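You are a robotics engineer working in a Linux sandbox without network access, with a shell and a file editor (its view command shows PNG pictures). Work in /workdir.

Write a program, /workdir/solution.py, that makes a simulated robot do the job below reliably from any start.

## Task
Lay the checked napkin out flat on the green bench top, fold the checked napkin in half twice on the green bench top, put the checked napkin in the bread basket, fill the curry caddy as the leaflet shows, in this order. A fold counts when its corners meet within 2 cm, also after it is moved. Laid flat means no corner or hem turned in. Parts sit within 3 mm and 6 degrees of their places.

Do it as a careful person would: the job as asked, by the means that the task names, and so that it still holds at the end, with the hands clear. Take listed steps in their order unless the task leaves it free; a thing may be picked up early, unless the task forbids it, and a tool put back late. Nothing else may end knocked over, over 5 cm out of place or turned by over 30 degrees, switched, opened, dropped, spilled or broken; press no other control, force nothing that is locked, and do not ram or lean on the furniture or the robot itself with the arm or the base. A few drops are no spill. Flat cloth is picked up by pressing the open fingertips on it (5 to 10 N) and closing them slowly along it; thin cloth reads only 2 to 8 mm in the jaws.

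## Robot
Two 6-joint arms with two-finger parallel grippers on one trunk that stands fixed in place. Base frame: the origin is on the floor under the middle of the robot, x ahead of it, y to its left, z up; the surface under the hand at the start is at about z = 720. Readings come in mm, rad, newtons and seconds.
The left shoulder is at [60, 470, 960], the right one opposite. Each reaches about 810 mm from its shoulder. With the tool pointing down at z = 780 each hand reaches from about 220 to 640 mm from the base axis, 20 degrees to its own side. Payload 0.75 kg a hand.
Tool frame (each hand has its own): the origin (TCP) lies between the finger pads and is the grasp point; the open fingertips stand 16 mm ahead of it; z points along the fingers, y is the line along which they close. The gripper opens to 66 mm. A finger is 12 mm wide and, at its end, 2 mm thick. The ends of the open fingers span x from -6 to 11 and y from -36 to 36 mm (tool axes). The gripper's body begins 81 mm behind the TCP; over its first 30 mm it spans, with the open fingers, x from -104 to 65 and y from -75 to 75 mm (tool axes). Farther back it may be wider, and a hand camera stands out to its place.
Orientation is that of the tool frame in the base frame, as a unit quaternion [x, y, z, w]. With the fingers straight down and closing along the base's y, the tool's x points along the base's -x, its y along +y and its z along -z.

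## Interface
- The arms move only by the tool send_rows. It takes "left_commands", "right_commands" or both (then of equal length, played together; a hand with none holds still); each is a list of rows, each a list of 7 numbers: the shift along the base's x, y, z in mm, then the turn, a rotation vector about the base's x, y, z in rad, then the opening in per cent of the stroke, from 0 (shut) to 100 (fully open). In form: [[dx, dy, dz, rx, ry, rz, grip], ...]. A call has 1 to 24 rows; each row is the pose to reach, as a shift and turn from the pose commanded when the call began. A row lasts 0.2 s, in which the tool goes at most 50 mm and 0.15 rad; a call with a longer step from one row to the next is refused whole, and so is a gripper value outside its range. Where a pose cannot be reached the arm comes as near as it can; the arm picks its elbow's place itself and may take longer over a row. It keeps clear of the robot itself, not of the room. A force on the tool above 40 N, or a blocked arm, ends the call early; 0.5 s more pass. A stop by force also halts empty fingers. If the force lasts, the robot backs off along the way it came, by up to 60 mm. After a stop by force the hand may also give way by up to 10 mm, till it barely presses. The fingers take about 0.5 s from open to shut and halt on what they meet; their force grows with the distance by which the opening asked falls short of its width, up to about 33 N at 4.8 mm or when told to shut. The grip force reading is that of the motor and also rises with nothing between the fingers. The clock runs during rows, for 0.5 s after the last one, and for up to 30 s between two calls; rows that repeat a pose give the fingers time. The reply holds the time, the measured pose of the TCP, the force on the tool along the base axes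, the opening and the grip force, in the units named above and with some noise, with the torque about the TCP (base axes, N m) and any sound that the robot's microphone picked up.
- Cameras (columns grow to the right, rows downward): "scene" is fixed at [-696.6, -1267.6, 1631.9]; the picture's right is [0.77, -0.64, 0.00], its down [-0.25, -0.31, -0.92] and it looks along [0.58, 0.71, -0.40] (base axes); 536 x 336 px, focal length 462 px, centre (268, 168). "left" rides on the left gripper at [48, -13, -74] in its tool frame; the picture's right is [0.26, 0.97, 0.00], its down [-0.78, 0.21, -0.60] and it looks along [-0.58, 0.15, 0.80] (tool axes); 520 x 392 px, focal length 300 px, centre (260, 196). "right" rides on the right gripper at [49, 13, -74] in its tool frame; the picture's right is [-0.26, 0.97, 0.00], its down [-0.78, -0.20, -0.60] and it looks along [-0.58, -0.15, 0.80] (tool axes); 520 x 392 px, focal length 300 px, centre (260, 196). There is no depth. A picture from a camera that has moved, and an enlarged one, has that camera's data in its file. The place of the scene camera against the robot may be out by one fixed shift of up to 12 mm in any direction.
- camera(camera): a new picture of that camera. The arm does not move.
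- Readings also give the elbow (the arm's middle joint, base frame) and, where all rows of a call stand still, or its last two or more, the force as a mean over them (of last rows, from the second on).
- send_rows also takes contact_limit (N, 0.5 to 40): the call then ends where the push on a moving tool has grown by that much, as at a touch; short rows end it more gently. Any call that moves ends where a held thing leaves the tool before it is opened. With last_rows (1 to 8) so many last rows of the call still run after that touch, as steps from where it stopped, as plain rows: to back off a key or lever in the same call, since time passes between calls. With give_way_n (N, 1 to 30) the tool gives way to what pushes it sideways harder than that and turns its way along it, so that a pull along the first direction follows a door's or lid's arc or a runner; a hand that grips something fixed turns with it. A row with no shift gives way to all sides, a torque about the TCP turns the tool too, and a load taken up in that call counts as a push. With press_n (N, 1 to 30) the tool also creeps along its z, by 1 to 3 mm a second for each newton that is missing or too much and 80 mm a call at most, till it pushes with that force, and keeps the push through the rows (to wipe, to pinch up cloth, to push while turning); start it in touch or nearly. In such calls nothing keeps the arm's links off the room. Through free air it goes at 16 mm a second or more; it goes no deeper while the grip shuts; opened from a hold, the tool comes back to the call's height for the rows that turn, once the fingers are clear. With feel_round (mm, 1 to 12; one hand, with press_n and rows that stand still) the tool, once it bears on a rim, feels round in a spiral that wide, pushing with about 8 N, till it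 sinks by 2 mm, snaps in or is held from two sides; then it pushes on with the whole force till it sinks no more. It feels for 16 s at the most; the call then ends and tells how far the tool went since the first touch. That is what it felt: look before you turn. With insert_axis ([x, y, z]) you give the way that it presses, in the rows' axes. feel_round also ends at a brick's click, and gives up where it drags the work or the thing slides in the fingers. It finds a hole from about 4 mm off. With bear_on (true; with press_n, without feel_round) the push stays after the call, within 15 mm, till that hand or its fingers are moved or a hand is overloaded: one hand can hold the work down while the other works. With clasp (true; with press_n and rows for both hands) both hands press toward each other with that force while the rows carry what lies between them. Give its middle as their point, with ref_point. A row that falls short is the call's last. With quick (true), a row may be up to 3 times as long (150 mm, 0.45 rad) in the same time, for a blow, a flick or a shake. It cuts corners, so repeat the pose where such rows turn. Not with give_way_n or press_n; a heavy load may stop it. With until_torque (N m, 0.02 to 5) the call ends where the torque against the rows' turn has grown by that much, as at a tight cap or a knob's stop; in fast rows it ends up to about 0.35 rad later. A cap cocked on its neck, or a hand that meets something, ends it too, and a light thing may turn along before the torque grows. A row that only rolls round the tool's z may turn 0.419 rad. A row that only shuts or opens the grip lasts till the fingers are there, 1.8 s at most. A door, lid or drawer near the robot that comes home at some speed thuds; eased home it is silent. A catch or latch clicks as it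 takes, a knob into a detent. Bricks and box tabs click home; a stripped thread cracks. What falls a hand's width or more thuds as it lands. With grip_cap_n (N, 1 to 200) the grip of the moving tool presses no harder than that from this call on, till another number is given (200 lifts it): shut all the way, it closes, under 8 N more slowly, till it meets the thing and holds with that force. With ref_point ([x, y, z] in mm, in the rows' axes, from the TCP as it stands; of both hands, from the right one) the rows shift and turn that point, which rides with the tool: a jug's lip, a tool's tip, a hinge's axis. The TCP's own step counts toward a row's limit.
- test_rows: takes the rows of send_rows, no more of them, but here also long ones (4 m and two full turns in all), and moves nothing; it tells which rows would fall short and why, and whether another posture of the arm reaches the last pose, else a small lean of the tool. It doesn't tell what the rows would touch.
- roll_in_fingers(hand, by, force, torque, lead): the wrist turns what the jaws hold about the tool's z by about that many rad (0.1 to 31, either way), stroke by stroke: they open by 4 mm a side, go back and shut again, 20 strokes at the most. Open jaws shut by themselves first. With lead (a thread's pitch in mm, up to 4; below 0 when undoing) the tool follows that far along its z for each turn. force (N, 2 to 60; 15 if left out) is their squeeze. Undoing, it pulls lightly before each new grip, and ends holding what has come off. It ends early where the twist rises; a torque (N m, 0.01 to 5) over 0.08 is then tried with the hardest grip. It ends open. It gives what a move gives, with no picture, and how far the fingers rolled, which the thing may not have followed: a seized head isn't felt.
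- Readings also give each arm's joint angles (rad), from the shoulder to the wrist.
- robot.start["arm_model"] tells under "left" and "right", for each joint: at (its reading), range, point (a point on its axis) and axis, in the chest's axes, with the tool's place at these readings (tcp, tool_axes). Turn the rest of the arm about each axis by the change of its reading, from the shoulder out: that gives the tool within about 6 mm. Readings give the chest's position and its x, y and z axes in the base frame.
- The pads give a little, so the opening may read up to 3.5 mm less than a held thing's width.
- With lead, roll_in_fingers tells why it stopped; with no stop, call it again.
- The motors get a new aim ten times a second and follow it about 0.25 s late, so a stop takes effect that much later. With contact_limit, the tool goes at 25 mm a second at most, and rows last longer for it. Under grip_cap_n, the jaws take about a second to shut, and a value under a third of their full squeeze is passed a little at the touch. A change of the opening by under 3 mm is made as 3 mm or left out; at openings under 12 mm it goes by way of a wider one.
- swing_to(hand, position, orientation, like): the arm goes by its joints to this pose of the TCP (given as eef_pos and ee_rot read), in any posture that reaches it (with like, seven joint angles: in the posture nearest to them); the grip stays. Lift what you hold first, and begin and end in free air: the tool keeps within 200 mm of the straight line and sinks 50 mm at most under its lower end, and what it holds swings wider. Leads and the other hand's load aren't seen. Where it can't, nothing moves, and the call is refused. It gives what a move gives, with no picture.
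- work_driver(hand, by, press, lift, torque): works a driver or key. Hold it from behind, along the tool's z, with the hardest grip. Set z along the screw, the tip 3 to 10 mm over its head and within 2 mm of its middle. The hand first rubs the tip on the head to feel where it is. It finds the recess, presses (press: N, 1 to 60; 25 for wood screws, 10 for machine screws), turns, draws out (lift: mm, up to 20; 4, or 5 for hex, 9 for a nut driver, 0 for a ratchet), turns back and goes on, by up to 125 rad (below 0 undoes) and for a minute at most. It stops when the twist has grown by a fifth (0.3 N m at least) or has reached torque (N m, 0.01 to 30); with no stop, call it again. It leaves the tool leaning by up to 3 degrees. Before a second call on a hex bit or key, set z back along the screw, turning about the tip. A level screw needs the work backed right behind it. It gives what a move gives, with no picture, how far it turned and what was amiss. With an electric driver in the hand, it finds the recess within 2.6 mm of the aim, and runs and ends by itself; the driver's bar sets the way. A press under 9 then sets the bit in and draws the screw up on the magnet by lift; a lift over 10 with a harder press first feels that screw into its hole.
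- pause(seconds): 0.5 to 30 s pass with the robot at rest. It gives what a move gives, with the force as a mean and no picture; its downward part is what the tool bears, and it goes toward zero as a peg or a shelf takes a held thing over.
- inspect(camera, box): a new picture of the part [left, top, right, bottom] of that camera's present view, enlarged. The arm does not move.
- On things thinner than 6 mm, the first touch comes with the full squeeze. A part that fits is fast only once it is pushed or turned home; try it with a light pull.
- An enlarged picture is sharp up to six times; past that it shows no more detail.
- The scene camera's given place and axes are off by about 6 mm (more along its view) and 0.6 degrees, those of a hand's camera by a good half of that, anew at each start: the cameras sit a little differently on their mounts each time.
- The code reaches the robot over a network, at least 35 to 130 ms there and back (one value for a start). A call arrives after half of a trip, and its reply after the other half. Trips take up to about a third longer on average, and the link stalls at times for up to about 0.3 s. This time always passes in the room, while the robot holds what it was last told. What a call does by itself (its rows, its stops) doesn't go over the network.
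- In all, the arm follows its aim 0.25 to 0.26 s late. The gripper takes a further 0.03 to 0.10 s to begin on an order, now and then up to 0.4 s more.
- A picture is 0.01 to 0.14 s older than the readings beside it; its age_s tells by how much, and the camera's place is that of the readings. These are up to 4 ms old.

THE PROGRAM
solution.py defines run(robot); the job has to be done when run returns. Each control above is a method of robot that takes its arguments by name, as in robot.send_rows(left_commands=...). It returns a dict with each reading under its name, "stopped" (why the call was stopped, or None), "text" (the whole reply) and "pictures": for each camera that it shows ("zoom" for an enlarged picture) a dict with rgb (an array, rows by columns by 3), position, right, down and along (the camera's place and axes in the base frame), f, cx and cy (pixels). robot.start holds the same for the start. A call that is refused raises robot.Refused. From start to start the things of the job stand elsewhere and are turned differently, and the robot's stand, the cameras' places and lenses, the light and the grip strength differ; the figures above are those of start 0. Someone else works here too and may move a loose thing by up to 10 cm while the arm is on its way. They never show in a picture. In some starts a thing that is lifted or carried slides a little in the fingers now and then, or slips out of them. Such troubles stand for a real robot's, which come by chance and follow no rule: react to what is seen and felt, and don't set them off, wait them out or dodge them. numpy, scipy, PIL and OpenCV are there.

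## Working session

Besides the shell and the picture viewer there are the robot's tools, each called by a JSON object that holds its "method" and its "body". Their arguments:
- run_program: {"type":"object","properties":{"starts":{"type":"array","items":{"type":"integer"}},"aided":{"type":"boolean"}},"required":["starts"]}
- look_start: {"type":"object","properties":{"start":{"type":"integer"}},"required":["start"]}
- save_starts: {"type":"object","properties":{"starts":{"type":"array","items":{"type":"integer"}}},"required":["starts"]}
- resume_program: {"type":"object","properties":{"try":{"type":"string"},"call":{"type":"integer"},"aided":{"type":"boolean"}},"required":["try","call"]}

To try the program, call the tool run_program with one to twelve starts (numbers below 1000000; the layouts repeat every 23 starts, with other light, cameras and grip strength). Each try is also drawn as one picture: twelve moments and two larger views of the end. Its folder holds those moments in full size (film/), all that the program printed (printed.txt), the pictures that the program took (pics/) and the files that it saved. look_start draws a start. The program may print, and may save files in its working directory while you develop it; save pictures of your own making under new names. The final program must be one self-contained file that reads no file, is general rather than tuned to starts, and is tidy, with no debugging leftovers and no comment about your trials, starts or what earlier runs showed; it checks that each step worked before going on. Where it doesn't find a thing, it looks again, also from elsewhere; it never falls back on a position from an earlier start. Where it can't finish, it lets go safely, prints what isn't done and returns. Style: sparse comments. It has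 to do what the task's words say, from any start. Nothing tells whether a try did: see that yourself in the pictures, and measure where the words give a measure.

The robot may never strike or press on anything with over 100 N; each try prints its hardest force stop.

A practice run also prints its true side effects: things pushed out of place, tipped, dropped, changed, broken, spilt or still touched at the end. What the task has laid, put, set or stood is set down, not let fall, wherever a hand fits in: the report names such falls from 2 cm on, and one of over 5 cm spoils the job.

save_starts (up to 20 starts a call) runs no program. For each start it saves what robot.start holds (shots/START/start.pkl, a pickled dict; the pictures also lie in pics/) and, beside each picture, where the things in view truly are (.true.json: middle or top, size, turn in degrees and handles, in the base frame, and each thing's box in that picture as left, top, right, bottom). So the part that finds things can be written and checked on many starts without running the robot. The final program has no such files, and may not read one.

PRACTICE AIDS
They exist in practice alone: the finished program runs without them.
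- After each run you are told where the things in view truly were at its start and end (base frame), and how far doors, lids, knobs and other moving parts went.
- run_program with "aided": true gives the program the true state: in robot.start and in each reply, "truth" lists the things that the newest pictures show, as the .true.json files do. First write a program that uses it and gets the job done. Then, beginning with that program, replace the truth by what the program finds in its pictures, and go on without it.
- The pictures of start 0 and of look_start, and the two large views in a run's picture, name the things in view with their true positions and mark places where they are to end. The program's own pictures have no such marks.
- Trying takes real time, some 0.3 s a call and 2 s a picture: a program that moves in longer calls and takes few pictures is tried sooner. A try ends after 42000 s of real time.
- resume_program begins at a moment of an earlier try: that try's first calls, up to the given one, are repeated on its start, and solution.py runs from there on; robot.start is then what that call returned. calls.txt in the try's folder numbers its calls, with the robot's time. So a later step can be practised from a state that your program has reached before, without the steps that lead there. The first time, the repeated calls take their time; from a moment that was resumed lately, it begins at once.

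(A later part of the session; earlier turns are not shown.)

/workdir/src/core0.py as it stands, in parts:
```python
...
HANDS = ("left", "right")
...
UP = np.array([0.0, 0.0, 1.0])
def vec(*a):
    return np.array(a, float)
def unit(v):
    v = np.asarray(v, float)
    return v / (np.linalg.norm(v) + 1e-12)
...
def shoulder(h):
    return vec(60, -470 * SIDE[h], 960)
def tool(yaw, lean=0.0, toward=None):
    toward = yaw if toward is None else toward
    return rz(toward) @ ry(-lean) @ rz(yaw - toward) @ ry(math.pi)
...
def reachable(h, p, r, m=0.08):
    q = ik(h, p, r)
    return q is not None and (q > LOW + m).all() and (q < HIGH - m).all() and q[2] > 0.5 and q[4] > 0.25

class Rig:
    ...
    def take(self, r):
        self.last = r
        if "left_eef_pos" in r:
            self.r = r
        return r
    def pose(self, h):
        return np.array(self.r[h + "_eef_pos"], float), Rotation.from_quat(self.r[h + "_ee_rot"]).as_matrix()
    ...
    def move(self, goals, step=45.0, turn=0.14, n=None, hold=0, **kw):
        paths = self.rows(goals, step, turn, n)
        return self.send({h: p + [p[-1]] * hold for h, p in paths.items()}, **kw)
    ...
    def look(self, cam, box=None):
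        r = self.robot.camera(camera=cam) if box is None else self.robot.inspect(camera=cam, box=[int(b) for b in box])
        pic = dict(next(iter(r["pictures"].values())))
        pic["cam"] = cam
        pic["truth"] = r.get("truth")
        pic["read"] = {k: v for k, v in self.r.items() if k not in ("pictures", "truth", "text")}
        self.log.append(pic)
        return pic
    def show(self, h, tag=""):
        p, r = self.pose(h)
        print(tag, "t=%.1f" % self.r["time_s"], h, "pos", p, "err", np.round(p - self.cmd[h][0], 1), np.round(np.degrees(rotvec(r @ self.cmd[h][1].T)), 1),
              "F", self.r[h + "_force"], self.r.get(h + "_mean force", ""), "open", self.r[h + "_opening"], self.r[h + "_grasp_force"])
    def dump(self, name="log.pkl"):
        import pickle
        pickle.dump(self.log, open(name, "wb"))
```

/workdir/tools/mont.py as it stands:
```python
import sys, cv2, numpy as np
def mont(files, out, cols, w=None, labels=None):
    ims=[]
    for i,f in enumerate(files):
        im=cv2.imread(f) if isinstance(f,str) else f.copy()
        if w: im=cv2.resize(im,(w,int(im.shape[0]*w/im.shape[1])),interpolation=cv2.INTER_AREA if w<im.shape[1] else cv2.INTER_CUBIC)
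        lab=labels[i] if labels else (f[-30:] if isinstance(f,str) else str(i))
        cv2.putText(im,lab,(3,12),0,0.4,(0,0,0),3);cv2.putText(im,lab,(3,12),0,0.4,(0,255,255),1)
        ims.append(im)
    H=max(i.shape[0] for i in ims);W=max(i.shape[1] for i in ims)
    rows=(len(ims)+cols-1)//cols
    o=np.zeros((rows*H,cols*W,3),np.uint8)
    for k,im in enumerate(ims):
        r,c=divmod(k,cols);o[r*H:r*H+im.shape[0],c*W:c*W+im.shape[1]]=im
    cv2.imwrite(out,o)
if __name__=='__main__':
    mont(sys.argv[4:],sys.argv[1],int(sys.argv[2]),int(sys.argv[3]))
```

{"method": "run_program", "body": {"starts": [2,3,4], "aided": true}}

```text
start 2: the program ran to its end; ended at 24 s after 32 calls; force stops 0; side effects: none; picture: runs/004_start2/film.png
truly, at the start (base frame, mm): checked napkin middle [413.0, 53.0, 741.0], its own corners [[310.0, 75.0, 721.0], [386.0, 5.0, 720.0], [525.0, 5.0, 721.0], [408.0, 103.0, 734.0]], 21% lying open; green bench top top [540.0, 113.0, 720.0], turned -90.0 degrees; roti basket top [484.0, -252.0, 724.0], turned -122.0 degrees; curry caddy middle [513.0, 512.0, 732.0], turned -1.0 degrees; yellow dhal pot middle [266.0, 585.0, 741.0], turned 102.0 degrees; yellow pot lid middle [543.0, 352.0, 732.0], turned -40.0 degrees; red curry pot middle [372.0, 245.0, 741.0], turned -47.0 degrees; red pot lid middle [266.0, 352.0, 732.0], turned 79.0 degrees; green chutney pot middle [330.0, 497.0, 741.0], turned 140.0 degrees; green pot lid middle [243.0, 464.0, 732.0], turned -87.0 degrees; bread basket middle [484.0, -252.0, 737.0], turned -122.0 degrees
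truly, at the end (base frame, mm): checked napkin middle [413.0, 53.0, 741.0], its own corners [[310.0, 75.0, 721.0], [386.0, 5.0, 720.0], [525.0, 5.0, 721.0], [408.0, 103.0, 734.0]], 21% lying open; green bench top top [540.0, 113.0, 720.0], turned -90.0 degrees; roti basket top [484.0, -252.0, 724.0], turned -122.0 degrees; curry caddy middle [513.0, 512.0, 732.0], turned -1.0 degrees; yellow dhal pot middle [266.0, 585.0, 741.0], turned 102.0 degrees; yellow pot lid middle [543.0, 352.0, 732.0], turned -40.0 degrees; red curry pot middle [372.0, 245.0, 741.0], turned -47.0 degrees; red pot lid middle [266.0, 352.0, 732.0], turned 79.0 degrees; green chutney pot middle [330.0, 497.0, 741.0], turned 140.0 degrees; green pot lid middle [243.0, 464.0, 732.0], turned -87.0 degrees; bread basket middle [484.0, -252.0, 737.0], turned -122.0 degrees
rue True
 t=10.1 left pos [418.1 304.2 947.7] err [-1.9  4.2 -2.3] [ 1.3  0.2 -0.2] F [-4.1, 1.1, -1.4]  open 66.0 0.1
   fk [-0.1 -0.1  0.1] [-0.    -0.     0.002] [-0.     0.001 -0.001 -0.     0.001 -0.001]
 t=10.1 right pos [ 300.6 -196.4 1099.5] err [ 0.6  3.6 -0.5] [-0.5  1.6 -0.2] F [-0.7, 0.4, -2.1]  open 66.0 0.1
   fk [-0.5  0.2 -0. ] [ 0.001  0.002 -0.001] [-0.     0.    -0.    -0.002 -0.    -0.001]
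True True
 t=12.6 left pos [448.4 398.5 989.2] err [ -1.6  -1.5 -10.8] [ 1.1  2.3 -0.7] F [0.4, -1.1, -2.6]  open 66.0 0.1
   fk [ 0.4 -0.  -0.2] [-0.001  0.001  0.   ] [ 0.001 -0.002  0.002 -0.001 -0.001  0.   ]
 t=12.6 right pos [ 415.8 -150.2  954.4] err [-4.2 -0.2  4.4] [-0.5  2.6 -0.3] F [-4.6, -3.1, 0.0]  open 66.0 0.1
   fk [-0.1  0.2 -0.1] [ 0.    -0.001  0.003] [-0.     0.    -0.001  0.     0.001  0.003]
True True
 t=17.4 left pos [351.5 451.  949.3] err [ 1.5  1.  -0.7] [-0.7  1.   0.7] F [3.2, -1.0, 0.8]  open 66.0 0.1
   fk [ 0.5 -0.1  0.2] [-0.001 -0.002 -0.001] [ 0.    -0.     0.001 -0.001  0.001  0.001]
 t=17.4 right pos [ 349.2 -247.5  954.5] err [-0.8  2.5  4.5] [0.7 1.3 0.6] F [4.7, 2.5, 0.2]  open 66.0 0.2
   fk [ 0.   0.  -0.9] [-0.002  0.     0.   ] [-0.001 -0.002 -0.001  0.001  0.001 -0.001]
True True
 t=20.1 left pos [ 302.3  449.4 1098. ] err [ 2.3 -0.6 -2. ] [ 0.2  0.6 -0.7] F [-0.2, 0.0, -1.9]  open 66.0 0.1
   fk [ 0.  -0.3 -0.2] [ 0. -0.  0.] [-0.001 -0.    -0.001 -0.     0.001 -0.002]
 t=20.1 right pos [297.5 -83.3 855.7] err [-2.5 -3.3  5.7] [0.1 1.1 0.1] F [-2.8, -5.2, 0.3]  open 66.0 0.1
   fk [ 0.1 -0.4 -0.2] [-0.001  0.     0.002] [ 0.    -0.    -0.001  0.001 -0.     0.002]
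True True
 t=22.2 left pos [417.4 422.  859.4] err [-2.6  2.  -0.6] [ 0.3  0.  -0.2] F [-4.0, 0.5, 0.1]  open 66.0 0.1
   fk [ 0.1 -0.1  0.1] [-0.     0.    -0.001] [-0.    -0.     0.001  0.    -0.001  0.001]
 t=22.2 right pos [ 252.1 -102.1  996.2] err [ 2.1 -2.1 -3.8] [-0.5  0.9 -0. ] F [-0.6, -1.2, -2.0]  open 66.0 0.1
   fk [-0.2  0.1  0.3] [ 0.001 -0.001  0.002] [-0.001  0.001  0.     0.001 -0.     0.001]
True True
 t=24.0 left pos [251.2 352.3 951.7] err [1.2 2.3 1.7] [ 0.1 -0.1  0.2] F [2.8, -1.7, 0.0]  open 66.0 0.1
   fk [-0.1 -0.2 -0.1] [ 0.     0.    -0.001] [-0.001 -0.     0.    -0.     0.     0.   ]
 t=24.0 right pos [252.3 -49.7 958.2] err [2.3 0.3 8.2] [ 0.7 -0.1  0.1] F [-0.2, -0.9, 1.0]  open 66.0 0.0
   fk [-0.2 -0.  -0.6] [-0.     0.002 -0.001] [ 0.    -0.001 -0.001 -0.002  0.    -0.   ]
real 94.22453260421753 1798522107.8656838

start 3: the program ran to its end; ended at 25 s after 32 calls; force stops 0; side effects: none; picture: runs/004_start3/film.png
truly, at the start (base frame, mm): checked napkin middle [385.0, 3.0, 742.0], its own corners [[296.0, 25.0, 723.0], [348.0, -69.0, 721.0], [495.0, -57.0, 721.0], [352.0, 89.0, 721.0]], 22% lying open; green bench top top [540.0, 63.0, 720.0], turned -90.0 degrees; roti basket top [477.0, -330.0, 724.0], turned -125.0 degrees; curry caddy middle [522.0, 393.0, 732.0], turned 159.0 degrees; yellow dhal pot middle [313.0, 364.0, 741.0], turned -73.0 degrees; yellow pot lid middle [245.0, 219.0, 732.0], turned 65.0 degrees; red curry pot middle [337.0, 211.0, 741.0], turned -99.0 degrees; red pot lid middle [245.0, 440.0, 732.0], turned 0.0 degrees; green chutney pot middle [433.0, 548.0, 741.0], turned -120.0 degrees; green pot lid middle [314.0, 539.0, 732.0], turned 134.0 degrees; leaflet middle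 [770.0, 332.0, 853.0], turned -90.0 degrees
truly, at the end (base frame, mm): checked napkin middle [385.0, 3.0, 742.0], its own corners [[296.0, 25.0, 723.0], [348.0, -69.0, 721.0], [495.0, -57.0, 721.0], [352.0, 89.0, 721.0]], 22% lying open; green bench top top [540.0, 63.0, 720.0], turned -90.0 degrees; roti basket top [477.0, -330.0, 724.0], turned -125.0 degrees; curry caddy middle [522.0, 393.0, 732.0], turned 159.0 degrees; yellow dhal pot middle [313.0, 364.0, 741.0], turned -73.0 degrees; yellow pot lid middle [245.0, 219.0, 732.0], turned 65.0 degrees; red curry pot middle [337.0, 211.0, 741.0], turned -99.0 degrees; red pot lid middle [245.0, 440.0, 732.0], turned 0.0 degrees; green chutney pot middle [433.0, 548.0, 741.0], turned -120.0 degrees; green pot lid middle [314.0, 539.0, 732.0], turned 134.0 degrees; bread basket middle [477.0, -330.0, 737.0], turned -125.0 degrees
10.6 left pos [418.7 303.  949. ] err [-1.3  3.  -1. ] [ 1.4  0.2 -0.2] F [-3.6, 2.0, -0.7]  open 66.1 0.1
   fk [-0.   0.4 -0.5] [-0.001  0.002  0.002] [ 0.002 -0.001 -0.001 -0.002  0.     0.   ]
 t=10.6 right pos [ 302.1 -199.5 1098.8] err [ 2.1  0.5 -1.2] [-0.4  1.6 -0.1] F [-0.2, 0.0, -2.6]  open 66.1 0.1
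   fk [ 0.2 -0.1  0.3] [ 0.003 -0.    -0.001] [ 0.002  0.002 -0.001 -0.002  0.002  0.001]
True True
 t=13.2 left pos [449.6 400.4 989.5] err [ -0.4   0.4 -10.5] [ 1.3  2.1 -0.3] F [1.2, -0.2, -2.0]  open 66.1 0.1
   fk [ 0.  -0.   0.1] [-0.    -0.001 -0.001] [-0.     0.001 -0.001 -0.     0.001  0.001]
 t=13.2 right pos [ 415.4 -152.8  953.5] err [-4.6 -2.8  3.5] [-0.5  2.6 -0.1] F [-4.3, -3.8, -0.6]  open 66.1 0.1
   fk [-0.1  0.6 -0.6] [-0.002 -0.001  0.002] [-0.002 -0.002  0.001  0.002  0.001 -0.   ]
True True
 t=18.2 left pos [351.6 450.4 949.5] err [ 1.6  0.4 -0.5] [-0.9  0.9  0.6] F [3.5, 0.2, -0.5]  open 66.1 0.1
   fk [ 0.4  0.1 -0. ] [ 0.001  0.001 -0.   ] [-0.    -0.002  0.002  0.001 -0.001  0.   ]
 t=18.2 right pos [ 348.3 -250.6  952.9] err [-1.7 -0.6  2.9] [0.6 1.3 0.6] F [3.9, 3.0, -0.5]  open 66.1 0.0
   fk [-0.2  0.5 -0.4] [0.002 0.003 0.002] [ 0.    -0.002  0.001 -0.003 -0.001  0.003]
True True
 t=20.9 left pos [ 302.1  448.5 1098.2] err [ 2.1 -1.5 -1.8] [-0.1  0.7 -0.3] F [-0.6, -0.9, -2.9]  open 66.1 0.1
   fk [-0.1 -0.2  0. ] [-0.001 -0.001 -0.002] [-0.001  0.    -0.    -0.     0.     0.002]
 t=20.9 right pos [295.1 -88.6 854.2] err [-4.9 -8.6  4.2] [ 0.4  1.  -0.1] F [-2.3, -4.0, -0.2]  open 66.1 0.0
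   fk [-0.1 -0.2  0.1] [ 0.001 -0.     0.001] [ 0.     0.001 -0.002 -0.     0.001  0.001]
True True
 t=23.1 left pos [418.4 421.5 862.2] err [-1.6  1.5  2.2] [ 0.1  0.2 -0. ] F [-3.7, 1.1, 0.7]  open 66.1 0.1
   fk [ 0.1  0.2 -0.4] [-0.002  0.001  0.   ] [ 0.001 -0.001  0.    -0.002  0.     0.003]
 t=23.1 right pos [ 249.8 -104.9  995.6] err [-0.2 -4.9 -4.4] [-0.8  0.7 -0.1] F [1.7, -0.6, -2.1]  open 66.1 0.0
   fk [ 0.3  0.1 -0.3] [-0.     0.     0.001] [ 0.001 -0.001  0.001 -0.    -0.     0.002]
True True
 t=25.0 left pos [252.3 350.1 951.8] err [2.3 0.1 1.8] [ 0.2 -0.6 -0.2] F [3.5, -0.2, 0.2]  open 66.1 0.0
   fk [ 0.3 -0.  -0.2] [-0.001  0.001 -0.002] [ 0.002 -0.002  0.    -0.002  0.001  0.005]
 t=25.0 right pos [249.8 -51.9 958.4] err [-0.2 -1.9  8.4] [ 1.  -0.3  0.3] F [1.4, 0.3, 1.0]  open 66.1 0.1
   fk [-0.5  0.3  0.1] [-0.     0.     0.001] [-0.001 -0.     0.001  0.    -0.001 -0.001]
real 94.03631067276001 1798522109.181799

start 4: the program ran to its end; ended at 26 s after 32 calls; force stops 0; side effects: none; picture: runs/004_start4/film.png
truly, at the start (base frame, mm): checked napkin middle [442.0, 44.0, 740.0], its own corners [[331.0, 49.0, 721.0], [405.0, -35.0, 721.0], [536.0, -22.0, 721.0], [422.0, 104.0, 722.0]], 22% lying open; green bench top top [590.0, 63.0, 720.0], turned -90.0 degrees; roti basket top [416.0, -272.0, 724.0], turned -80.0 degrees; curry caddy middle [546.0, 392.0, 732.0], turned 112.0 degrees; yellow dhal pot middle [361.0, 393.0, 741.0], turned 100.0 degrees; yellow pot lid middle [291.0, 159.0, 732.0], turned -17.0 degrees; red curry pot middle [381.0, 294.0, 741.0], turned -109.0 degrees; red pot lid middle [379.0, 591.0, 732.0], turned -169.0 degrees; green chutney pot middle [367.0, 511.0, 741.0], turned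 15.0 degrees; green pot lid middle [284.0, 303.0, 732.0], turned 18.0 degrees; bread basket middle [416.0, -272.0, 737.0], turned -80.0 degrees
truly, at the end (base frame, mm): checked napkin middle [442.0, 44.0, 740.0], its own corners [[331.0, 49.0, 721.0], [405.0, -35.0, 721.0], [536.0, -22.0, 721.0], [422.0, 104.0, 722.0]], 22% lying open; green bench top top [590.0, 63.0, 720.0], turned -90.0 degrees; roti basket top [416.0, -272.0, 724.0], turned -80.0 degrees; curry caddy middle [546.0, 392.0, 732.0], turned 112.0 degrees; yellow dhal pot middle [361.0, 393.0, 741.0], turned 100.0 degrees; yellow pot lid middle [291.0, 159.0, 732.0], turned -17.0 degrees; red curry pot middle [381.0, 294.0, 741.0], turned -109.0 degrees; red pot lid middle [379.0, 591.0, 732.0], turned -169.0 degrees; green chutney pot middle [367.0, 511.0, 741.0], turned 15.0 degrees; green pot lid middle [284.0, 303.0, 732.0], turned 18.0 degrees; bread basket middle [416.0, -272.0, 737.0], turned -80.0 degrees
 True
 t=10.9 left pos [417.5 303.5 947.9] err [-2.5  3.5 -2.1] [0.9 0.3 0.2] F [-4.1, 1.7, 0.1]  open 66.1 0.1
   fk [-0.4  0.1 -0.4] [-0.     0.002 -0.001] [ 0.    -0.    -0.001 -0.001 -0.001  0.002]
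 t=10.9 right pos [ 299.5 -198.5 1098. ] err [-0.5  1.5 -2. ] [-0.2  1.2 -0.6] F [0.3, 0.5, -2.0]  open 66.1 0.1
   fk [ 0.1 -0.3 -0.1] [-0.002  0.001 -0.   ] [ 0.001 -0.001  0.001  0.    -0.002  0.   ]
True True
 t=13.6 left pos [447.5 398.  990. ] err [ -2.5  -2.  -10. ] [ 1.1  1.8 -0.8] F [-1.0, -0.4, -3.0]  open 66.1 0.1
   fk [ 0.1 -0.2 -0.4] [-0.001  0.002  0.   ] [ 0.    -0.002  0.001 -0.001 -0.001  0.   ]
 t=13.6 right pos [ 415.2 -152.1  952.6] err [-4.8 -2.1  2.6] [-0.3  2.3 -0.2] F [-4.5, -3.8, 0.6]  open 66.1 0.0
   fk [ 0.3 -0.4 -0.2] [ 0.     0.001 -0.001] [ 0.001 -0.     0.    -0.    -0.     0.   ]
True True
 t=18.6 left pos [350.9 450.8 950.3] err [0.9 0.8 0.3] [-0.8  1.2  0.6] F [4.1, 1.0, 1.4]  open 66.1 0.1
   fk [-0.  -0.1 -0.2] [-0.    -0.    -0.002] [-0.    -0.    -0.001  0.     0.001  0.002]
 t=18.6 right pos [ 348.2 -249.4  953.4] err [-1.8  0.6  3.4] [0.7 1.  0.4] F [4.3, 2.8, 0.4]  open 66.1 0.0
   fk [ 0.3 -0.  -0.6] [-0.001  0.002  0.001] [ 0.001 -0.003  0.002 -0.001 -0.001  0.002]
True True
 t=21.5 left pos [ 300.8  448.5 1096.9] err [ 0.8 -1.5 -3.1] [-0.4  0.8 -0.5] F [0.3, -0.8, -2.6]  open 66.1 0.1
   fk [ 0.   0.1 -0.2] [ 0.     0.001 -0.   ] [ 0.    -0.001  0.     0.    -0.001  0.   ]
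 t=21.5 right pos [297.2 -85.5 855.5] err [-2.8 -5.5  5.5] [ 0.4  0.6 -0.2] F [-1.8, -4.5, 0.5]  open 66.1 0.1
   fk [ 0.4 -0.1 -0.2] [-0.001 -0.001  0.   ] [ 0.    -0.001  0.001  0.001  0.    -0.   ]
True True
 t=23.7 left pos [416.  421.8 860.4] err [-4.   1.8  0.4] [-0.4  0.2  0.4] F [-4.3, 1.1, 0.9]  open 66.1 0.1
   fk [-0.1  0.2 -0.7] [0.001 0.002 0.   ] [ 0.    -0.003  0.001  0.    -0.001 -0.   ]
 t=23.7 right pos [ 250.3 -103.   996.9] err [ 0.3 -3.  -3.1] [-0.6  0.6 -0.1] F [0.5, -1.0, -2.1]  open 66.1 0.0
   fk [ 0.3 -0.2 -0.1] [ 0.    -0.001 -0.   ] [ 0.     0.001 -0.001  0.001  0.001  0.   ]
True True
 t=25.9 left pos [251.4 350.1 952.5] err [1.4 0.1 2.5] [-0.3 -0.3  0.1] F [3.3, -1.0, 0.4]  open 66.1 0.1
   fk [ 0.1 -0.4 -0.2] [ 0.001  0.    -0.001] [-0.002 -0.002  0.001  0.001  0.    -0.002]
 t=25.9 right pos [250.6 -51.9 957.9] err [ 0.6 -1.9  7.9] [ 0.9 -0.3  0. ] F [-1.0, -1.4, 1.8]  open 66.1 0.2
   fk [-0.3  0.2 -0.3] [-0.001  0.001  0.002] [-0.    -0.002  0.001 -0.001 -0.001  0.001]
real 97.06208086013794 1798522108.4672852
```

```bash
cd /workdir; ls runs runs/*start4; tail -qn1 runs/*/printed.txt | cut -c1-100; head -30 runs/*start4/printed.txt
```

```text
runs:
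003_start2
004_start2
004_start3
004_start4

runs/004_start4:
calls.txt
film
film.png
log.pkl
pics
printed.txt
solution.py
[{"name": "checked napkin", "centre": [413.0, 53.0, 741.0], "corners": [[525.0, 5.0, 721.0], [463.0,
real 94.22453260421753 1798522107.8656838
real 94.03631067276001 1798522109.181799
real 97.06208086013794 1798522108.4672852
/workdir/runs/004_start4 True
True True
 t=1.8 left pos [ 330.   397.9 1003.6] err [ 0.  -2.1  3.6] [-0.3 -0.5  0.2] F [0.2, -0.3, 0.2]  open 66.1 0.0
   fk [-0.1  0.3 -0.1] [ 0.     0.001 -0.003] [ 0.    -0.    -0.     0.001 -0.     0.003]
 t=1.8 right pos [298.5 -99.7 998.9] err [-1.5  0.3 -1.1] [-0.1  0.9 -0.1] F [2.3, 4.9, 1.2]  open 66.1 0.0
   fk [-0.3  0.1 -0.7] [-0.001  0.001  0.   ] [-0.    -0.001 -0.001 -0.001 -0.    -0.   ]
True True
 t=3.9 left pos [301.4 301.4 903.7] err [1.4 1.4 3.7] [-0.5 -0.2  0.4] F [1.1, 0.3, 1.4]  open 66.1 0.0
   fk [-0.2  0.  -0.2] [0.001 0.002 0.001] [ 0.    -0.001  0.    -0.001 -0.001 -0.   ]
 t=3.9 right pos [299.8 -56.3 904.2] err [-0.2 -6.3  4.2] [ 0.1  1.2 -0.5] F [-3.1, -4.5, 0.6]  open 66.1 0.1
   fk [-0.1 -0.  -0.1] [-0.002  0.001  0.001] [-0.    -0.001  0.002  0.    -0.002  0.   ]
True True
 t=6.2 left pos [395.3 499.  898.7] err [-4.7 -1.  -1.3] [-0.5  0.1 -0.4] F [-4.4, -0.6, -0.6]  open 66.1 0.0
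   fk [-0.  -0.4 -0.2] [-0.     0.002  0.   ] [-0.001 -0.001  0.001 -0.    -0.001 -0.001]
 t=6.2 right pos [ 375.6 -104.   903.6] err [-4.4 -4.   3.6] [ 0.1  1.9 -0.4] F [-2.9, -3.5, -1.0]  open 66.1 0.1
   fk [ 0.6  0.1 -0.3] [-0.001 -0.001  0.001] [ 0.001 -0.002  0.002  0.001 -0.     0.001]
True True
 t=8.4 left pos [250.2 480.8 883.5] err [0.2 0.8 3.5] [-0.5 -0.2  0.5] F [3.1, 0.4, 0.0]  open 66.1 0.1
   fk [ 0.2  0.1 -0.3] [ 0.001  0.002 -0.003] [-0.    -0.003  0.001  0.001  0.     0.002]
 t=8.4 right pos [247.4 -24.2 945.2] err [-2.6 -4.2 -4.8] [-0.9  0.8  0.4] F [-0.7, -2.1, -1.3]  open 66.1 0.1
   fk [-0.5  0.  -0. ] [-0.001  0.001 -0.   ] [-0.001 -0.     0.001 -0.001 -0.002 -0.001]
True True
 t=10.9 left pos [417.5 303.5 947.9] err [-2.5  3.5 -2.1] [0.9 0.3 0.2] F [-4.1, 1.7, 0.1]  open 66.1 0.1
   fk [-0.4  0.1 -0.4] [-0.     0.002 -0.001] [ 0.    -0.    -0.001 -0.001 -0.001  0.002]
 t=10.9 right pos [ 299.5 -198.5 1098. ] err [-0.5  1.5 -2. ] [-0.2  1.2 -0.6] F [0.3, 0.5, -2.0]  open 66.1 0.1
   fk [ 0.1 -0.3 -0.1] [-0.002  0.001 -0.   ] [ 0.001 -0.001  0.001  0.    -0.002  0.   ]
True True
 t=13.6 left pos [447.5 398.  990. ] err [ -2.5  -2.  -10. ] [ 1.1  1.8 -0.8] F [-1.0, -0.4, -3.0]  open 66.1 0.1
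   fk [ 0.1 -0.2 -0.4] [-0.001  0.002  0.   ] [ 0.    -0.002  0.001 -0.001 -0.001  0.   ]
 t=13.6 right pos [ 415.2 -152.1  952.6] err [-4.8 -2.1  2.6] [-0.3  2.3 -0.2] F [-4.5, -3.8, 0.6]  open 66.1 0.0
```

```bash
cd /workdir; cat > tools/ov.py <<'E'
import sys,pickle,cv2,numpy as np
sys.path.insert(0,'/workdir/tools')
from mont import mont
def proj(p,X):
    X=np.atleast_2d(np.array(X,float))-np.array(p['position'])
    z=X@np.array(p['along'])
    return np.c_[p['cx']+p['f']*(X@np.array(p['right']))/z,p['cy']+p['f']*(X@np.array(p['down']))/z]
def draw(p,truth=None):
    im=cv2.cvtColor(np.asarray(p['rgb']),cv2.COLOR_RGB2BGR).copy()
    for t in truth or p.get('truth') or []:
        n=t['name']
        if n.endswith('pot') or n.endswith('lid'):
            a=np.linspace(0,6.283,24); r=t['size'][0]/2; z=t['foot_top_z'][1] if n.endswith('pot') else t['foot_top_z'][0]+6
            P=proj(p,np.c_[t['centre'][0]+r*np.cos(a),t['centre'][1]+r*np.sin(a),0*a+z])
            if np.abs(P).max()<5000: cv2.polylines(im,[P.astype(np.int32)],True,(255,255,0),1)
        if 'own_corners' in t:
            for i,q in enumerate(proj(p,t['own_corners'])):
                if np.abs(q).max()<5000:
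                    cv2.circle(im,tuple(q.astype(int)),3,(255,0,0),-1);cv2.putText(im,str(i),tuple(q.astype(int)+4),0,.5,(255,0,0),1)
    return im
if __name__=='__main__':
    L=pickle.load(open(sys.argv[1],'rb'))
    idx=eval(sys.argv[2])
    mont([draw(L[i]) for i in idx],'/workdir/view/a.png',int(sys.argv[3]),int(sys.argv[4]),[str(i) for i in idx])
E
python3 tools/ov.py runs/004_start3/log.pkl '[0,2,4,6,8,10,12,14,1,3,5,9,11,15,20,21]' 4 480
```

```text
(no output)
```

View /workdir/view/a.png

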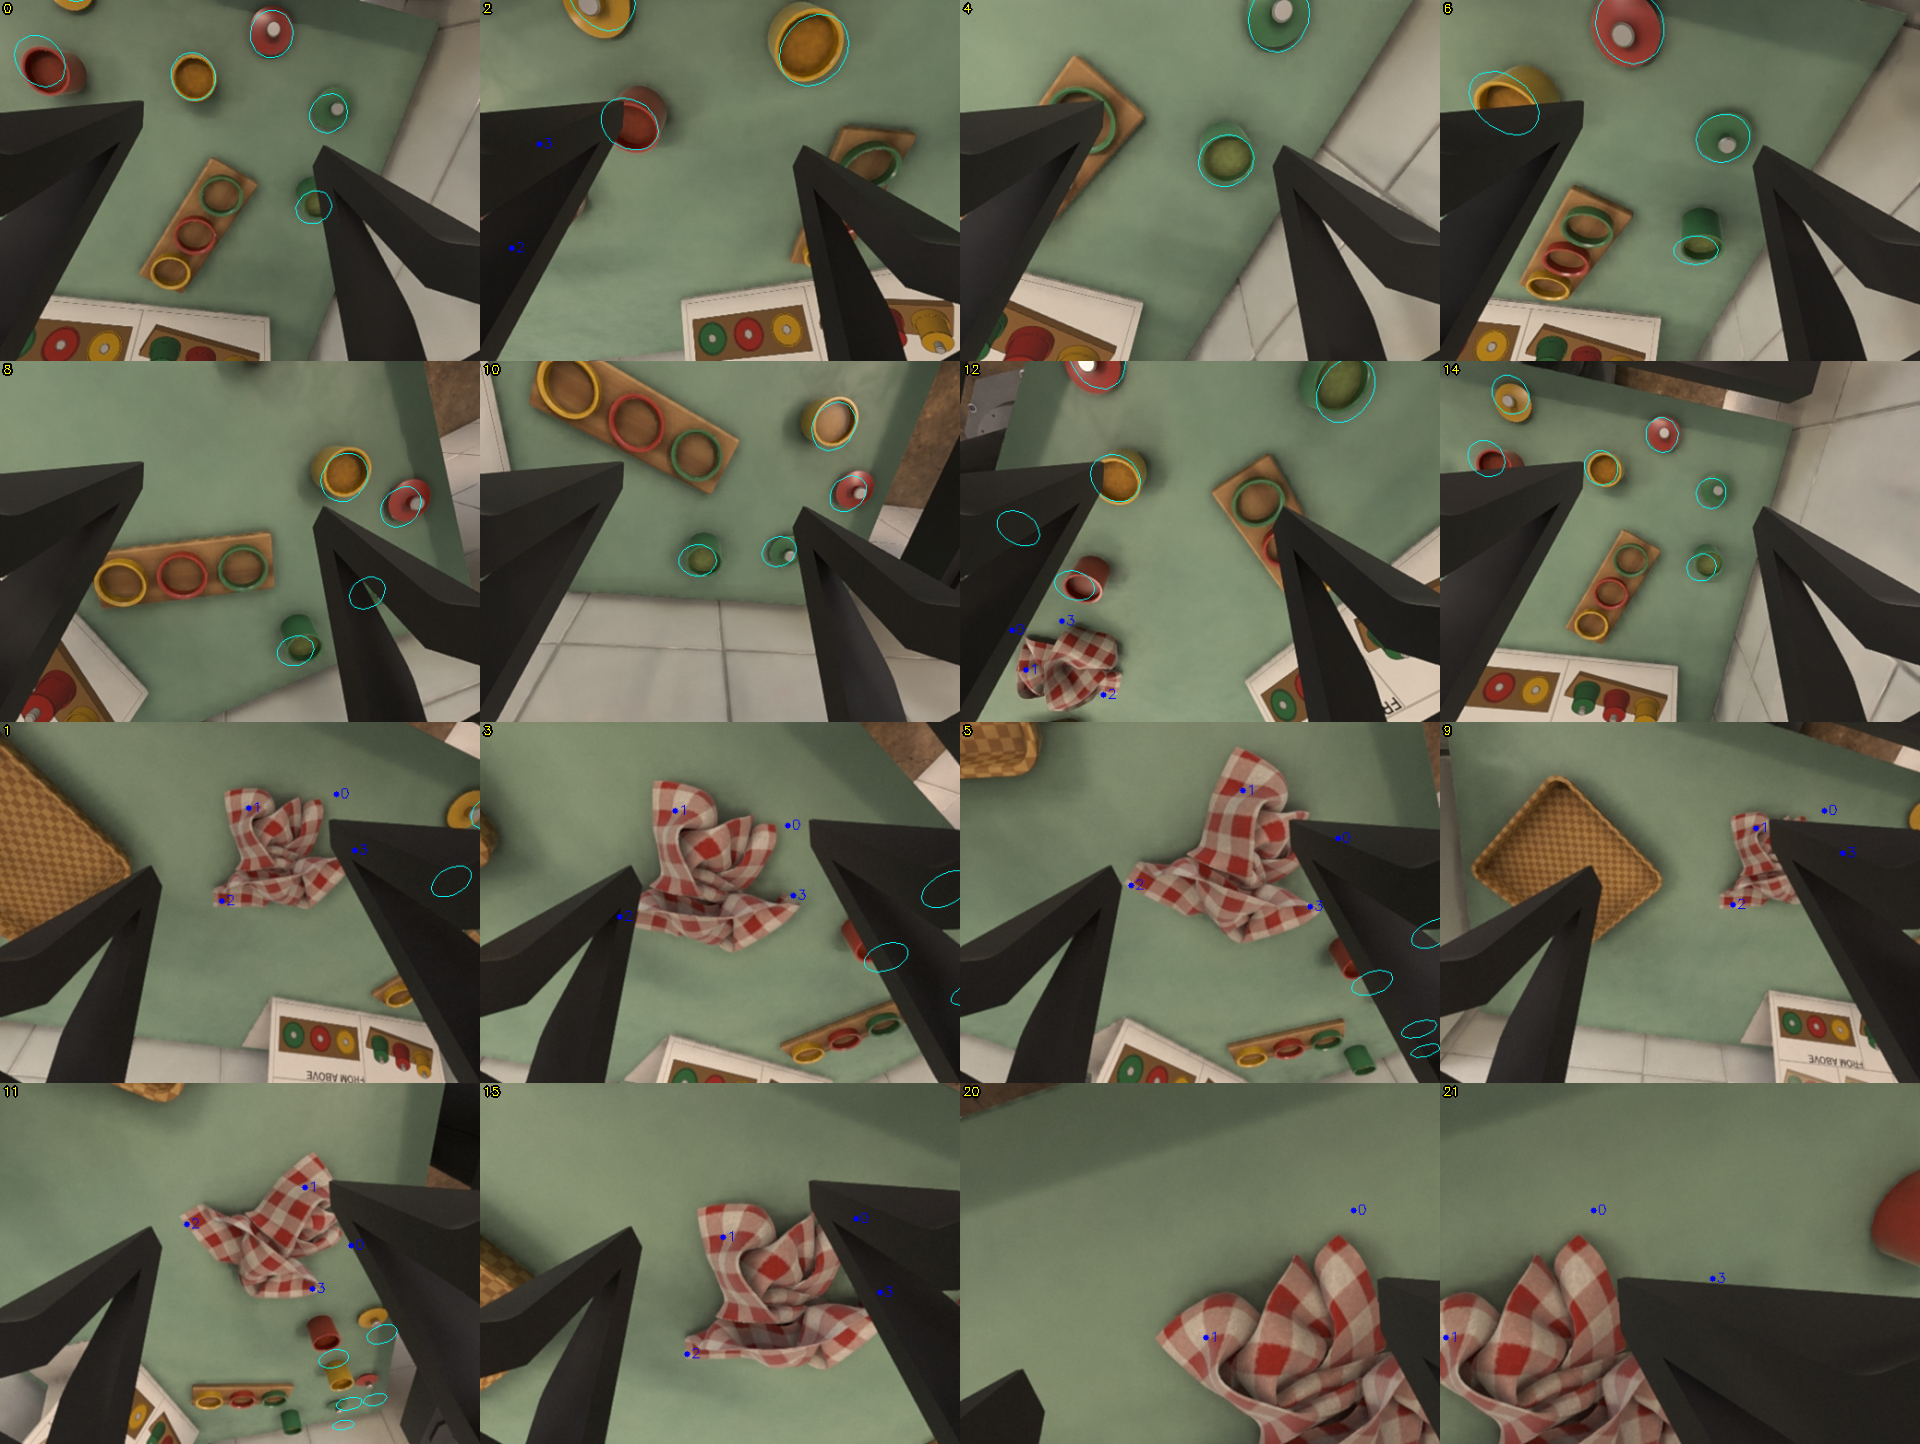

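```bash
cd /workdir; cat > /tmp/c.py <<'E'
import sys,pickle,cv2,numpy as np
sys.path.insert(0,'tools')
from mont import mont
ims=[];labs=[]
for s in [1,4,9,14,15,21]:
    d=pickle.load(open(f'shots/{s}/start.pkl','rb'))
    rgb=cv2.GaussianBlur(np.asarray(d['pictures']['left']['rgb']).astype(np.float32),(0,0),0.8)
    L=np.log(rgb+8); a=L[...,0]-L[...,1]; b=L[...,2]-L[...,1]
    m=(a<-0.04)&(a>-0.5)&(b<0.0)&(rgb[...,1]>55)
    a0,b0=np.median(a[m]),np.median(b[m]); print(s,a0,b0,np.median(rgb[m],0),np.percentile(a[m],[5,95]),np.percentile(b[m],[5,95]))
    ims+=[cv2.cvtColor(np.asarray(d['pictures']['left']['rgb']),cv2.COLOR_RGB2BGR),cv2.applyColorMap(np.clip((a-a0+0.6)*130,0,255).astype(np.uint8),cv2.COLORMAP_TURBO),cv2.applyColorMap(np.clip((b-b0+1.4)*130,0,255).astype(np.uint8),cv2.COLORMAP_TURBO)]
mont(ims,'view/a.png',6,330)
for s in range(24):
    d=pickle.load(open(f'shots/{s}/start.pkl','rb'))
    o=[]
    for c in ('left','right'):
        rgb=np.asarray(d['pictures'][c]['rgb']).astype(np.float32)
        L=np.log(rgb+8); a=L[...,0]-L[...,1]; b=L[...,2]-L[...,1]
        m=(a<-0.02)&(a>-0.5)&(b<0.02)&(rgb[...,1]>55)
        o.append((np.round([np.median(a[m]),np.median(b[m])],2).tolist(),np.median(rgb[m],0).tolist(),d['pictures'][c]['f']))
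    print(s,o)
E
python3 /tmp/c.py
```

```text
1 -0.090319395 -0.21597505 [87.349625 96.25673  76.02157 ] [-0.11194024 -0.07095296] [-0.23320689 -0.19946814]
4 -0.17819881 -0.16118002 [ 89.58486  108.129005  90.62608 ] [-0.2047503  -0.12280488] [-0.18892694 -0.13537645]
9 -0.13065863 -0.21912217 [80.498604 92.737656 73.04619 ] [-0.16219664 -0.08985703] [-0.31562018 -0.20080884]
14 -0.18870306 -0.16814613 [102.135414 125.33804  104.53722 ] [-0.21395874 -0.13443494] [-0.28261495 -0.15121043]
15 -0.13641548 -0.19871283 [ 89.34525  104.12216   83.935585] [-0.16284885 -0.10380087] [-0.22281065 -0.18452234]
21 -0.16066694 -0.20931768 [66.80138  79.94546  63.354694] [-0.18119788 -0.12921047] [-0.23067796 -0.19342089]
0 [([-0.18000000715255737, -0.1599999964237213], [115.0, 139.0, 118.0], 300.2), ([-0.11999999731779099, -0.17000000178813934], [100.0, 113.0, 94.0], 300.2)]
1 [([-0.09000000357627869, -0.2199999988079071], [87.0, 96.0, 76.0], 300.2), ([-0.09000000357627869, -0.20999999344348907], [114.0, 127.0, 102.0], 300.2)]
2 [([-0.1899999976158142, -0.14000000059604645], [90.0, 110.0, 94.0], 300.2), ([-0.18000000715255737, -0.14000000059604645], [101.0, 123.0, 106.0], 300.2)]
3 [([-0.10999999940395355, -0.2199999988079071], [111.0, 125.0, 99.0], 300.2), ([-0.07999999821186066, -0.2199999988079071], [117.0, 128.0, 101.0], 300.2)]
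4 [([-0.17000000178813934, -0.1599999964237213], [92.0, 110.0, 93.0], 300.2), ([-0.12999999523162842, -0.1899999976158142], [81.0, 93.0, 75.0], 300.2)]
5 [([-0.14000000059604645, -0.20000000298023224], [73.0, 86.0, 68.0], 300.2), ([-0.14000000059604645, -0.1899999976158142], [83.0, 96.0, 78.0], 300.2)]
6 [([-0.1599999964237213, -0.18000000715255737], [78.0, 94.0, 77.0], 300.2), ([-0.11999999731779099, -0.17000000178813934], [91.0, 103.0, 85.0], 300.2)]
7 [([-0.14000000059604645, -0.1899999976158142], [79.0, 92.0, 75.0], 300.2), ([-0.10999999940395355, -0.20999999344348907], [106.0, 119.0, 95.0], 300.2)]
8 [([-0.1899999976158142, -0.17000000178813934], [98.0, 121.0, 101.0], 300.2), ([-0.18000000715255737, -0.1599999964237213], [99.0, 120.0, 101.0], 300.2)]
9 [([-0.12999999523162842, -0.2199999988079071], [81.0, 93.0, 73.0], 300.2), ([-0.15000000596046448, -0.2199999988079071], [83.0, 98.0, 77.0], 300.2)]
10 [([-0.14000000059604645, -0.1899999976158142], [86.0, 101.0, 83.0], 300.2), ([-0.15000000596046448, -0.17000000178813934], [86.0, 102.0, 85.0], 300.2)]
11 [([-0.14000000059604645, -0.25], [101.0, 117.0, 90.0], 300.2), ([-0.07999999821186066, -0.25999999046325684], [102.0, 110.0, 83.0], 300.2)]
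12 [([-0.17000000178813934, -0.20000000298023224], [80.0, 96.0, 77.0], 300.2), ([-0.15000000596046448, -0.20000000298023224], [86.0, 102.0, 81.0], 300.2)]
13 [([-0.20000000298023224, -0.12999999523162842], [87.0, 109.0, 94.0], 300.2), ([-0.1599999964237213, -0.1599999964237213], [88.0, 105.0, 88.0], 300.2)]
14 [([-0.1899999976158142, -0.17000000178813934], [103.0, 127.0, 106.0], 300.2), ([-0.1599999964237213, -0.18000000715255737], [115.0, 137.0, 112.0], 300.2)]
15 [([-0.14000000059604645, -0.20000000298023224], [89.0, 104.0, 84.0], 300.2), ([-0.10999999940395355, -0.1899999976158142], [106.0, 120.0, 98.0], 300.2)]
16 [([-0.15000000596046448, -0.1899999976158142], [85.0, 100.0, 82.0], 300.2), ([-0.09000000357627869, -0.23000000417232513], [110.0, 122.0, 95.0], 300.2)]
17 [([-0.1599999964237213, -0.18000000715255737], [83.0, 99.0, 81.0], 300.2), ([-0.12999999523162842, -0.20000000298023224], [79.0, 92.0, 74.0], 300.2)]
18 [([-0.11999999731779099, -0.23000000417232513], [93.0, 106.0, 83.0], 300.2), ([-0.11999999731779099, -0.23999999463558197], [112.0, 127.0, 98.0], 300.2)]
19 [([-0.20000000298023224, -0.10000000149011612], [86.0, 106.0, 96.0], 300.2), ([-0.1599999964237213, -0.12999999523162842], [97.0, 116.0, 101.0], 300.2)]
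20 [([-0.1899999976158142, -0.14000000059604645], [81.0, 99.0, 85.0], 300.2), ([-0.12999999523162842, -0.17000000178813934], [93.0, 106.0, 88.0], 300.2)]
21 [([-0.1599999964237213, -0.20999999344348907], [67.0, 80.0, 63.0], 300.2), ([-0.25, -0.10999999940395355], [82.0, 106.0, 95.0], 300.2)]
22 [([-0.18000000715255737, -0.17000000178813934], [104.0, 126.0, 104.0], 300.2), ([-0.17000000178813934, -0.1899999976158142], [134.0, 159.0, 130.0], 300.2)]
23 [([-0.11999999731779099, -0.1899999976158142], [71.0, 80.0, 65.0], 300.2), ([-0.14000000059604645, -0.1599999964237213], [96.0, 111.0, 93.0], 300.2)]
```

View /workdir/view/a.png

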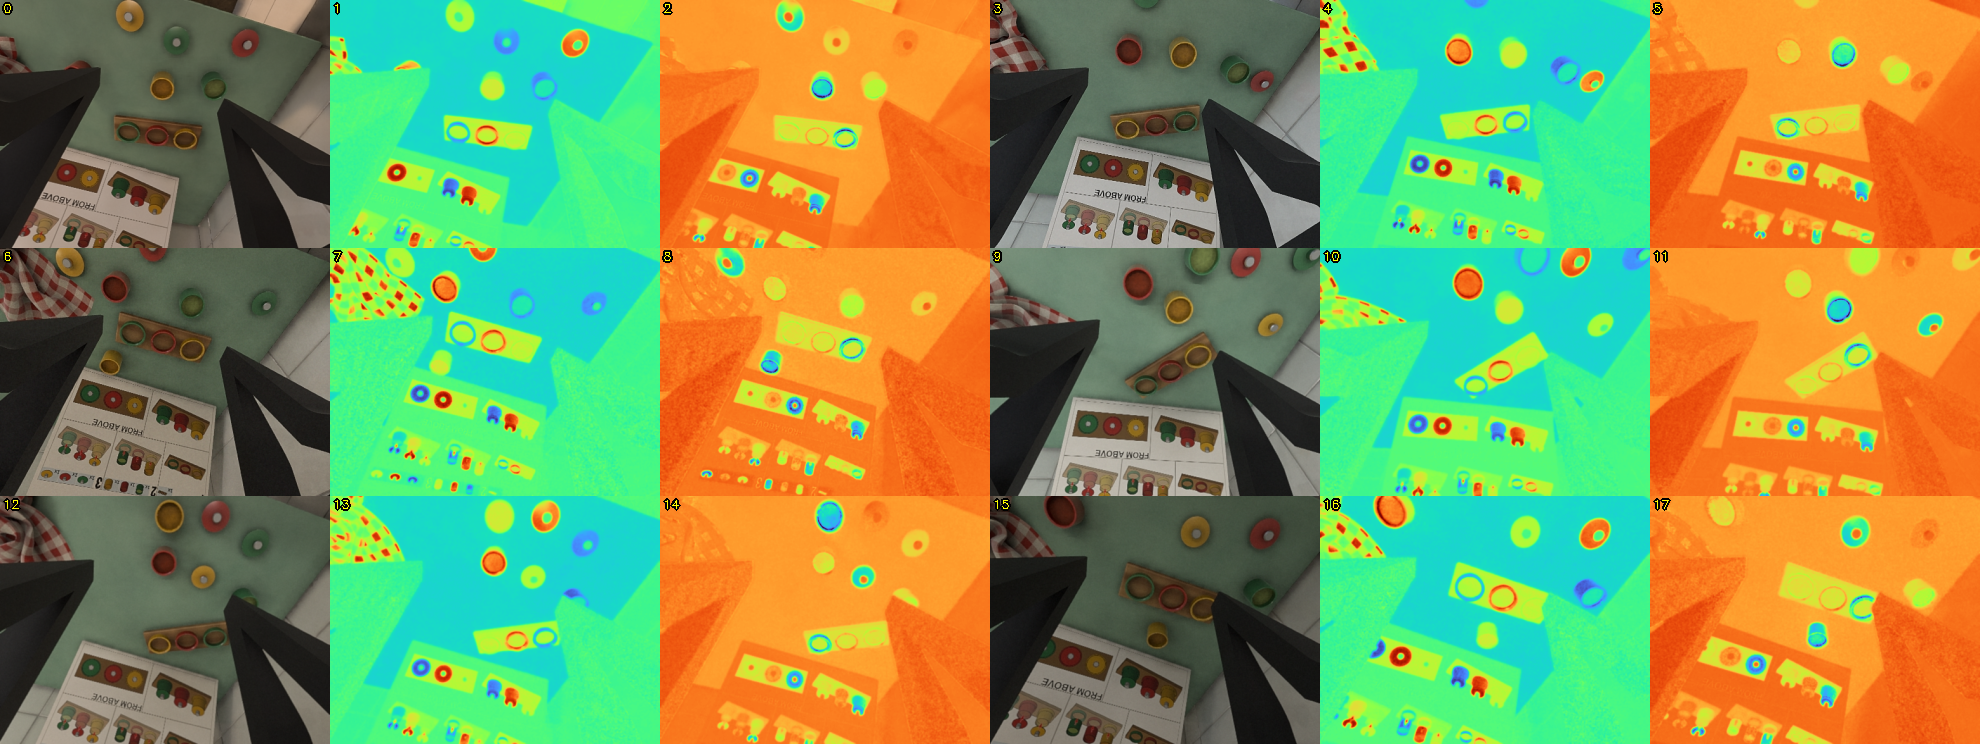

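```bash
cd /workdir; cat >> src/core0.py <<'E'

import sys
class Tee:
    def __init__(s): s.f=open('log.txt','w')
    def write(s,x): s.f.write(x); s.f.flush()
    def flush(s): pass
def quiet():
    sys.stdout=Tee()
def napkin(g,cam='scene',box=None):
    p=g.look(cam,box)
    for t in p['truth'] or []:
        if 'own_corners' in t:
            print('napkin',t['own_corners'],t['lies_open'],t['top_z']); return np.array(t['own_corners'])
def scene_zoom(g,c=(420,50,850),r=330):
    p=g.robot.start['pictures']['scene'] if 'scene' in g.robot.start.get('pictures',{}) else g.look('scene')
    X=vec(*c)-p['position']; z=X@p['along']; u=p['cx']+p['f']*(X@p['right'])/z; v=p['cy']+p['f']*(X@p['down'])/z; k=p['f']*r/z
    return napkin(g,'scene',[max(0,u-k*1.5),max(0,v-k),min(536,u+k*1.5),min(336,v+k)])
def bearing(h,p):
    d=np.asarray(p)[:2]-shoulder(h)[:2]; return math.atan2(d[1],d[0])
def lean_for(h,tips,yaw):
    for lean in np.arange(0,0.85,0.05):
        r=tool(yaw,lean)
        if all(reachable(h,t-16*r[:,2],r) for t in tips): return r
    print('unreachable',h,tips); return r
E
cat > exp/e2.py <<'E'
def run(robot):
    quiet()
    g = Rig(robot)
    C=scene_zoom(g); mid=C.mean(0)
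    T={'right':C[2],'left':C[3]}; R={}
    for h in HANDS:
        t=T[h].copy(); t[:2]+=15*unit(mid[:2]-t[:2]); t[2]=720; T[h]=t
        R[h]=lean_for(h,[t,t+100*UP],bearing(h,t))
    g.move({h:[(T[h]+100*UP-16*R[h][:,2],R[h],60)] for h in HANDS},hold=1)
    for h in HANDS: g.look(h)
    g.move({h:[(T[h]-30*R[h][:,2],R[h],60)] for h in HANDS},hold=1)
    for h in HANDS: g.show(h); g.look(h)
    r=g.take(robot.send_rows(left_commands=[[0]*6+[60]]*8,right_commands=[[0]*6+[60]]*8,press_n=6)); print(r['text'])
    for h in HANDS: g.show(h); g.look(h)
    rows=[[0]*6+[x] for x in np.linspace(55,0,8)]+[[0]*7]
    r=g.take(robot.send_rows(left_commands=rows,right_commands=rows,press_n=6)); print(r['text'])
    for h in HANDS: g.show(h); g.look(h); g.cmd[h]=g.pose(h); g.grip[h]=0
    g.move({h:[(g.cmd[h][0]+60*UP,None,0)] for h in HANDS},step=20,hold=1)
    for h in HANDS: g.show(h); g.look(h)
    scene_zoom(g)
    P={'left':vec(430,170,1090),'right':vec(430,-90,1090)}
    for h in HANDS: R[h]=lean_for(h,[P[h]],bearing(h,P[h]))
    g.move({h:[(P[h]-16*R[h][:,2],R[h],0)] for h in HANDS},step=35,hold=3)
    for h in HANDS: g.show(h); g.look(h)
    scene_zoom(g)
    g.dump()
E
cat src/core0.py exp/e2.py > solution.py
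```

```text
(no output)
```

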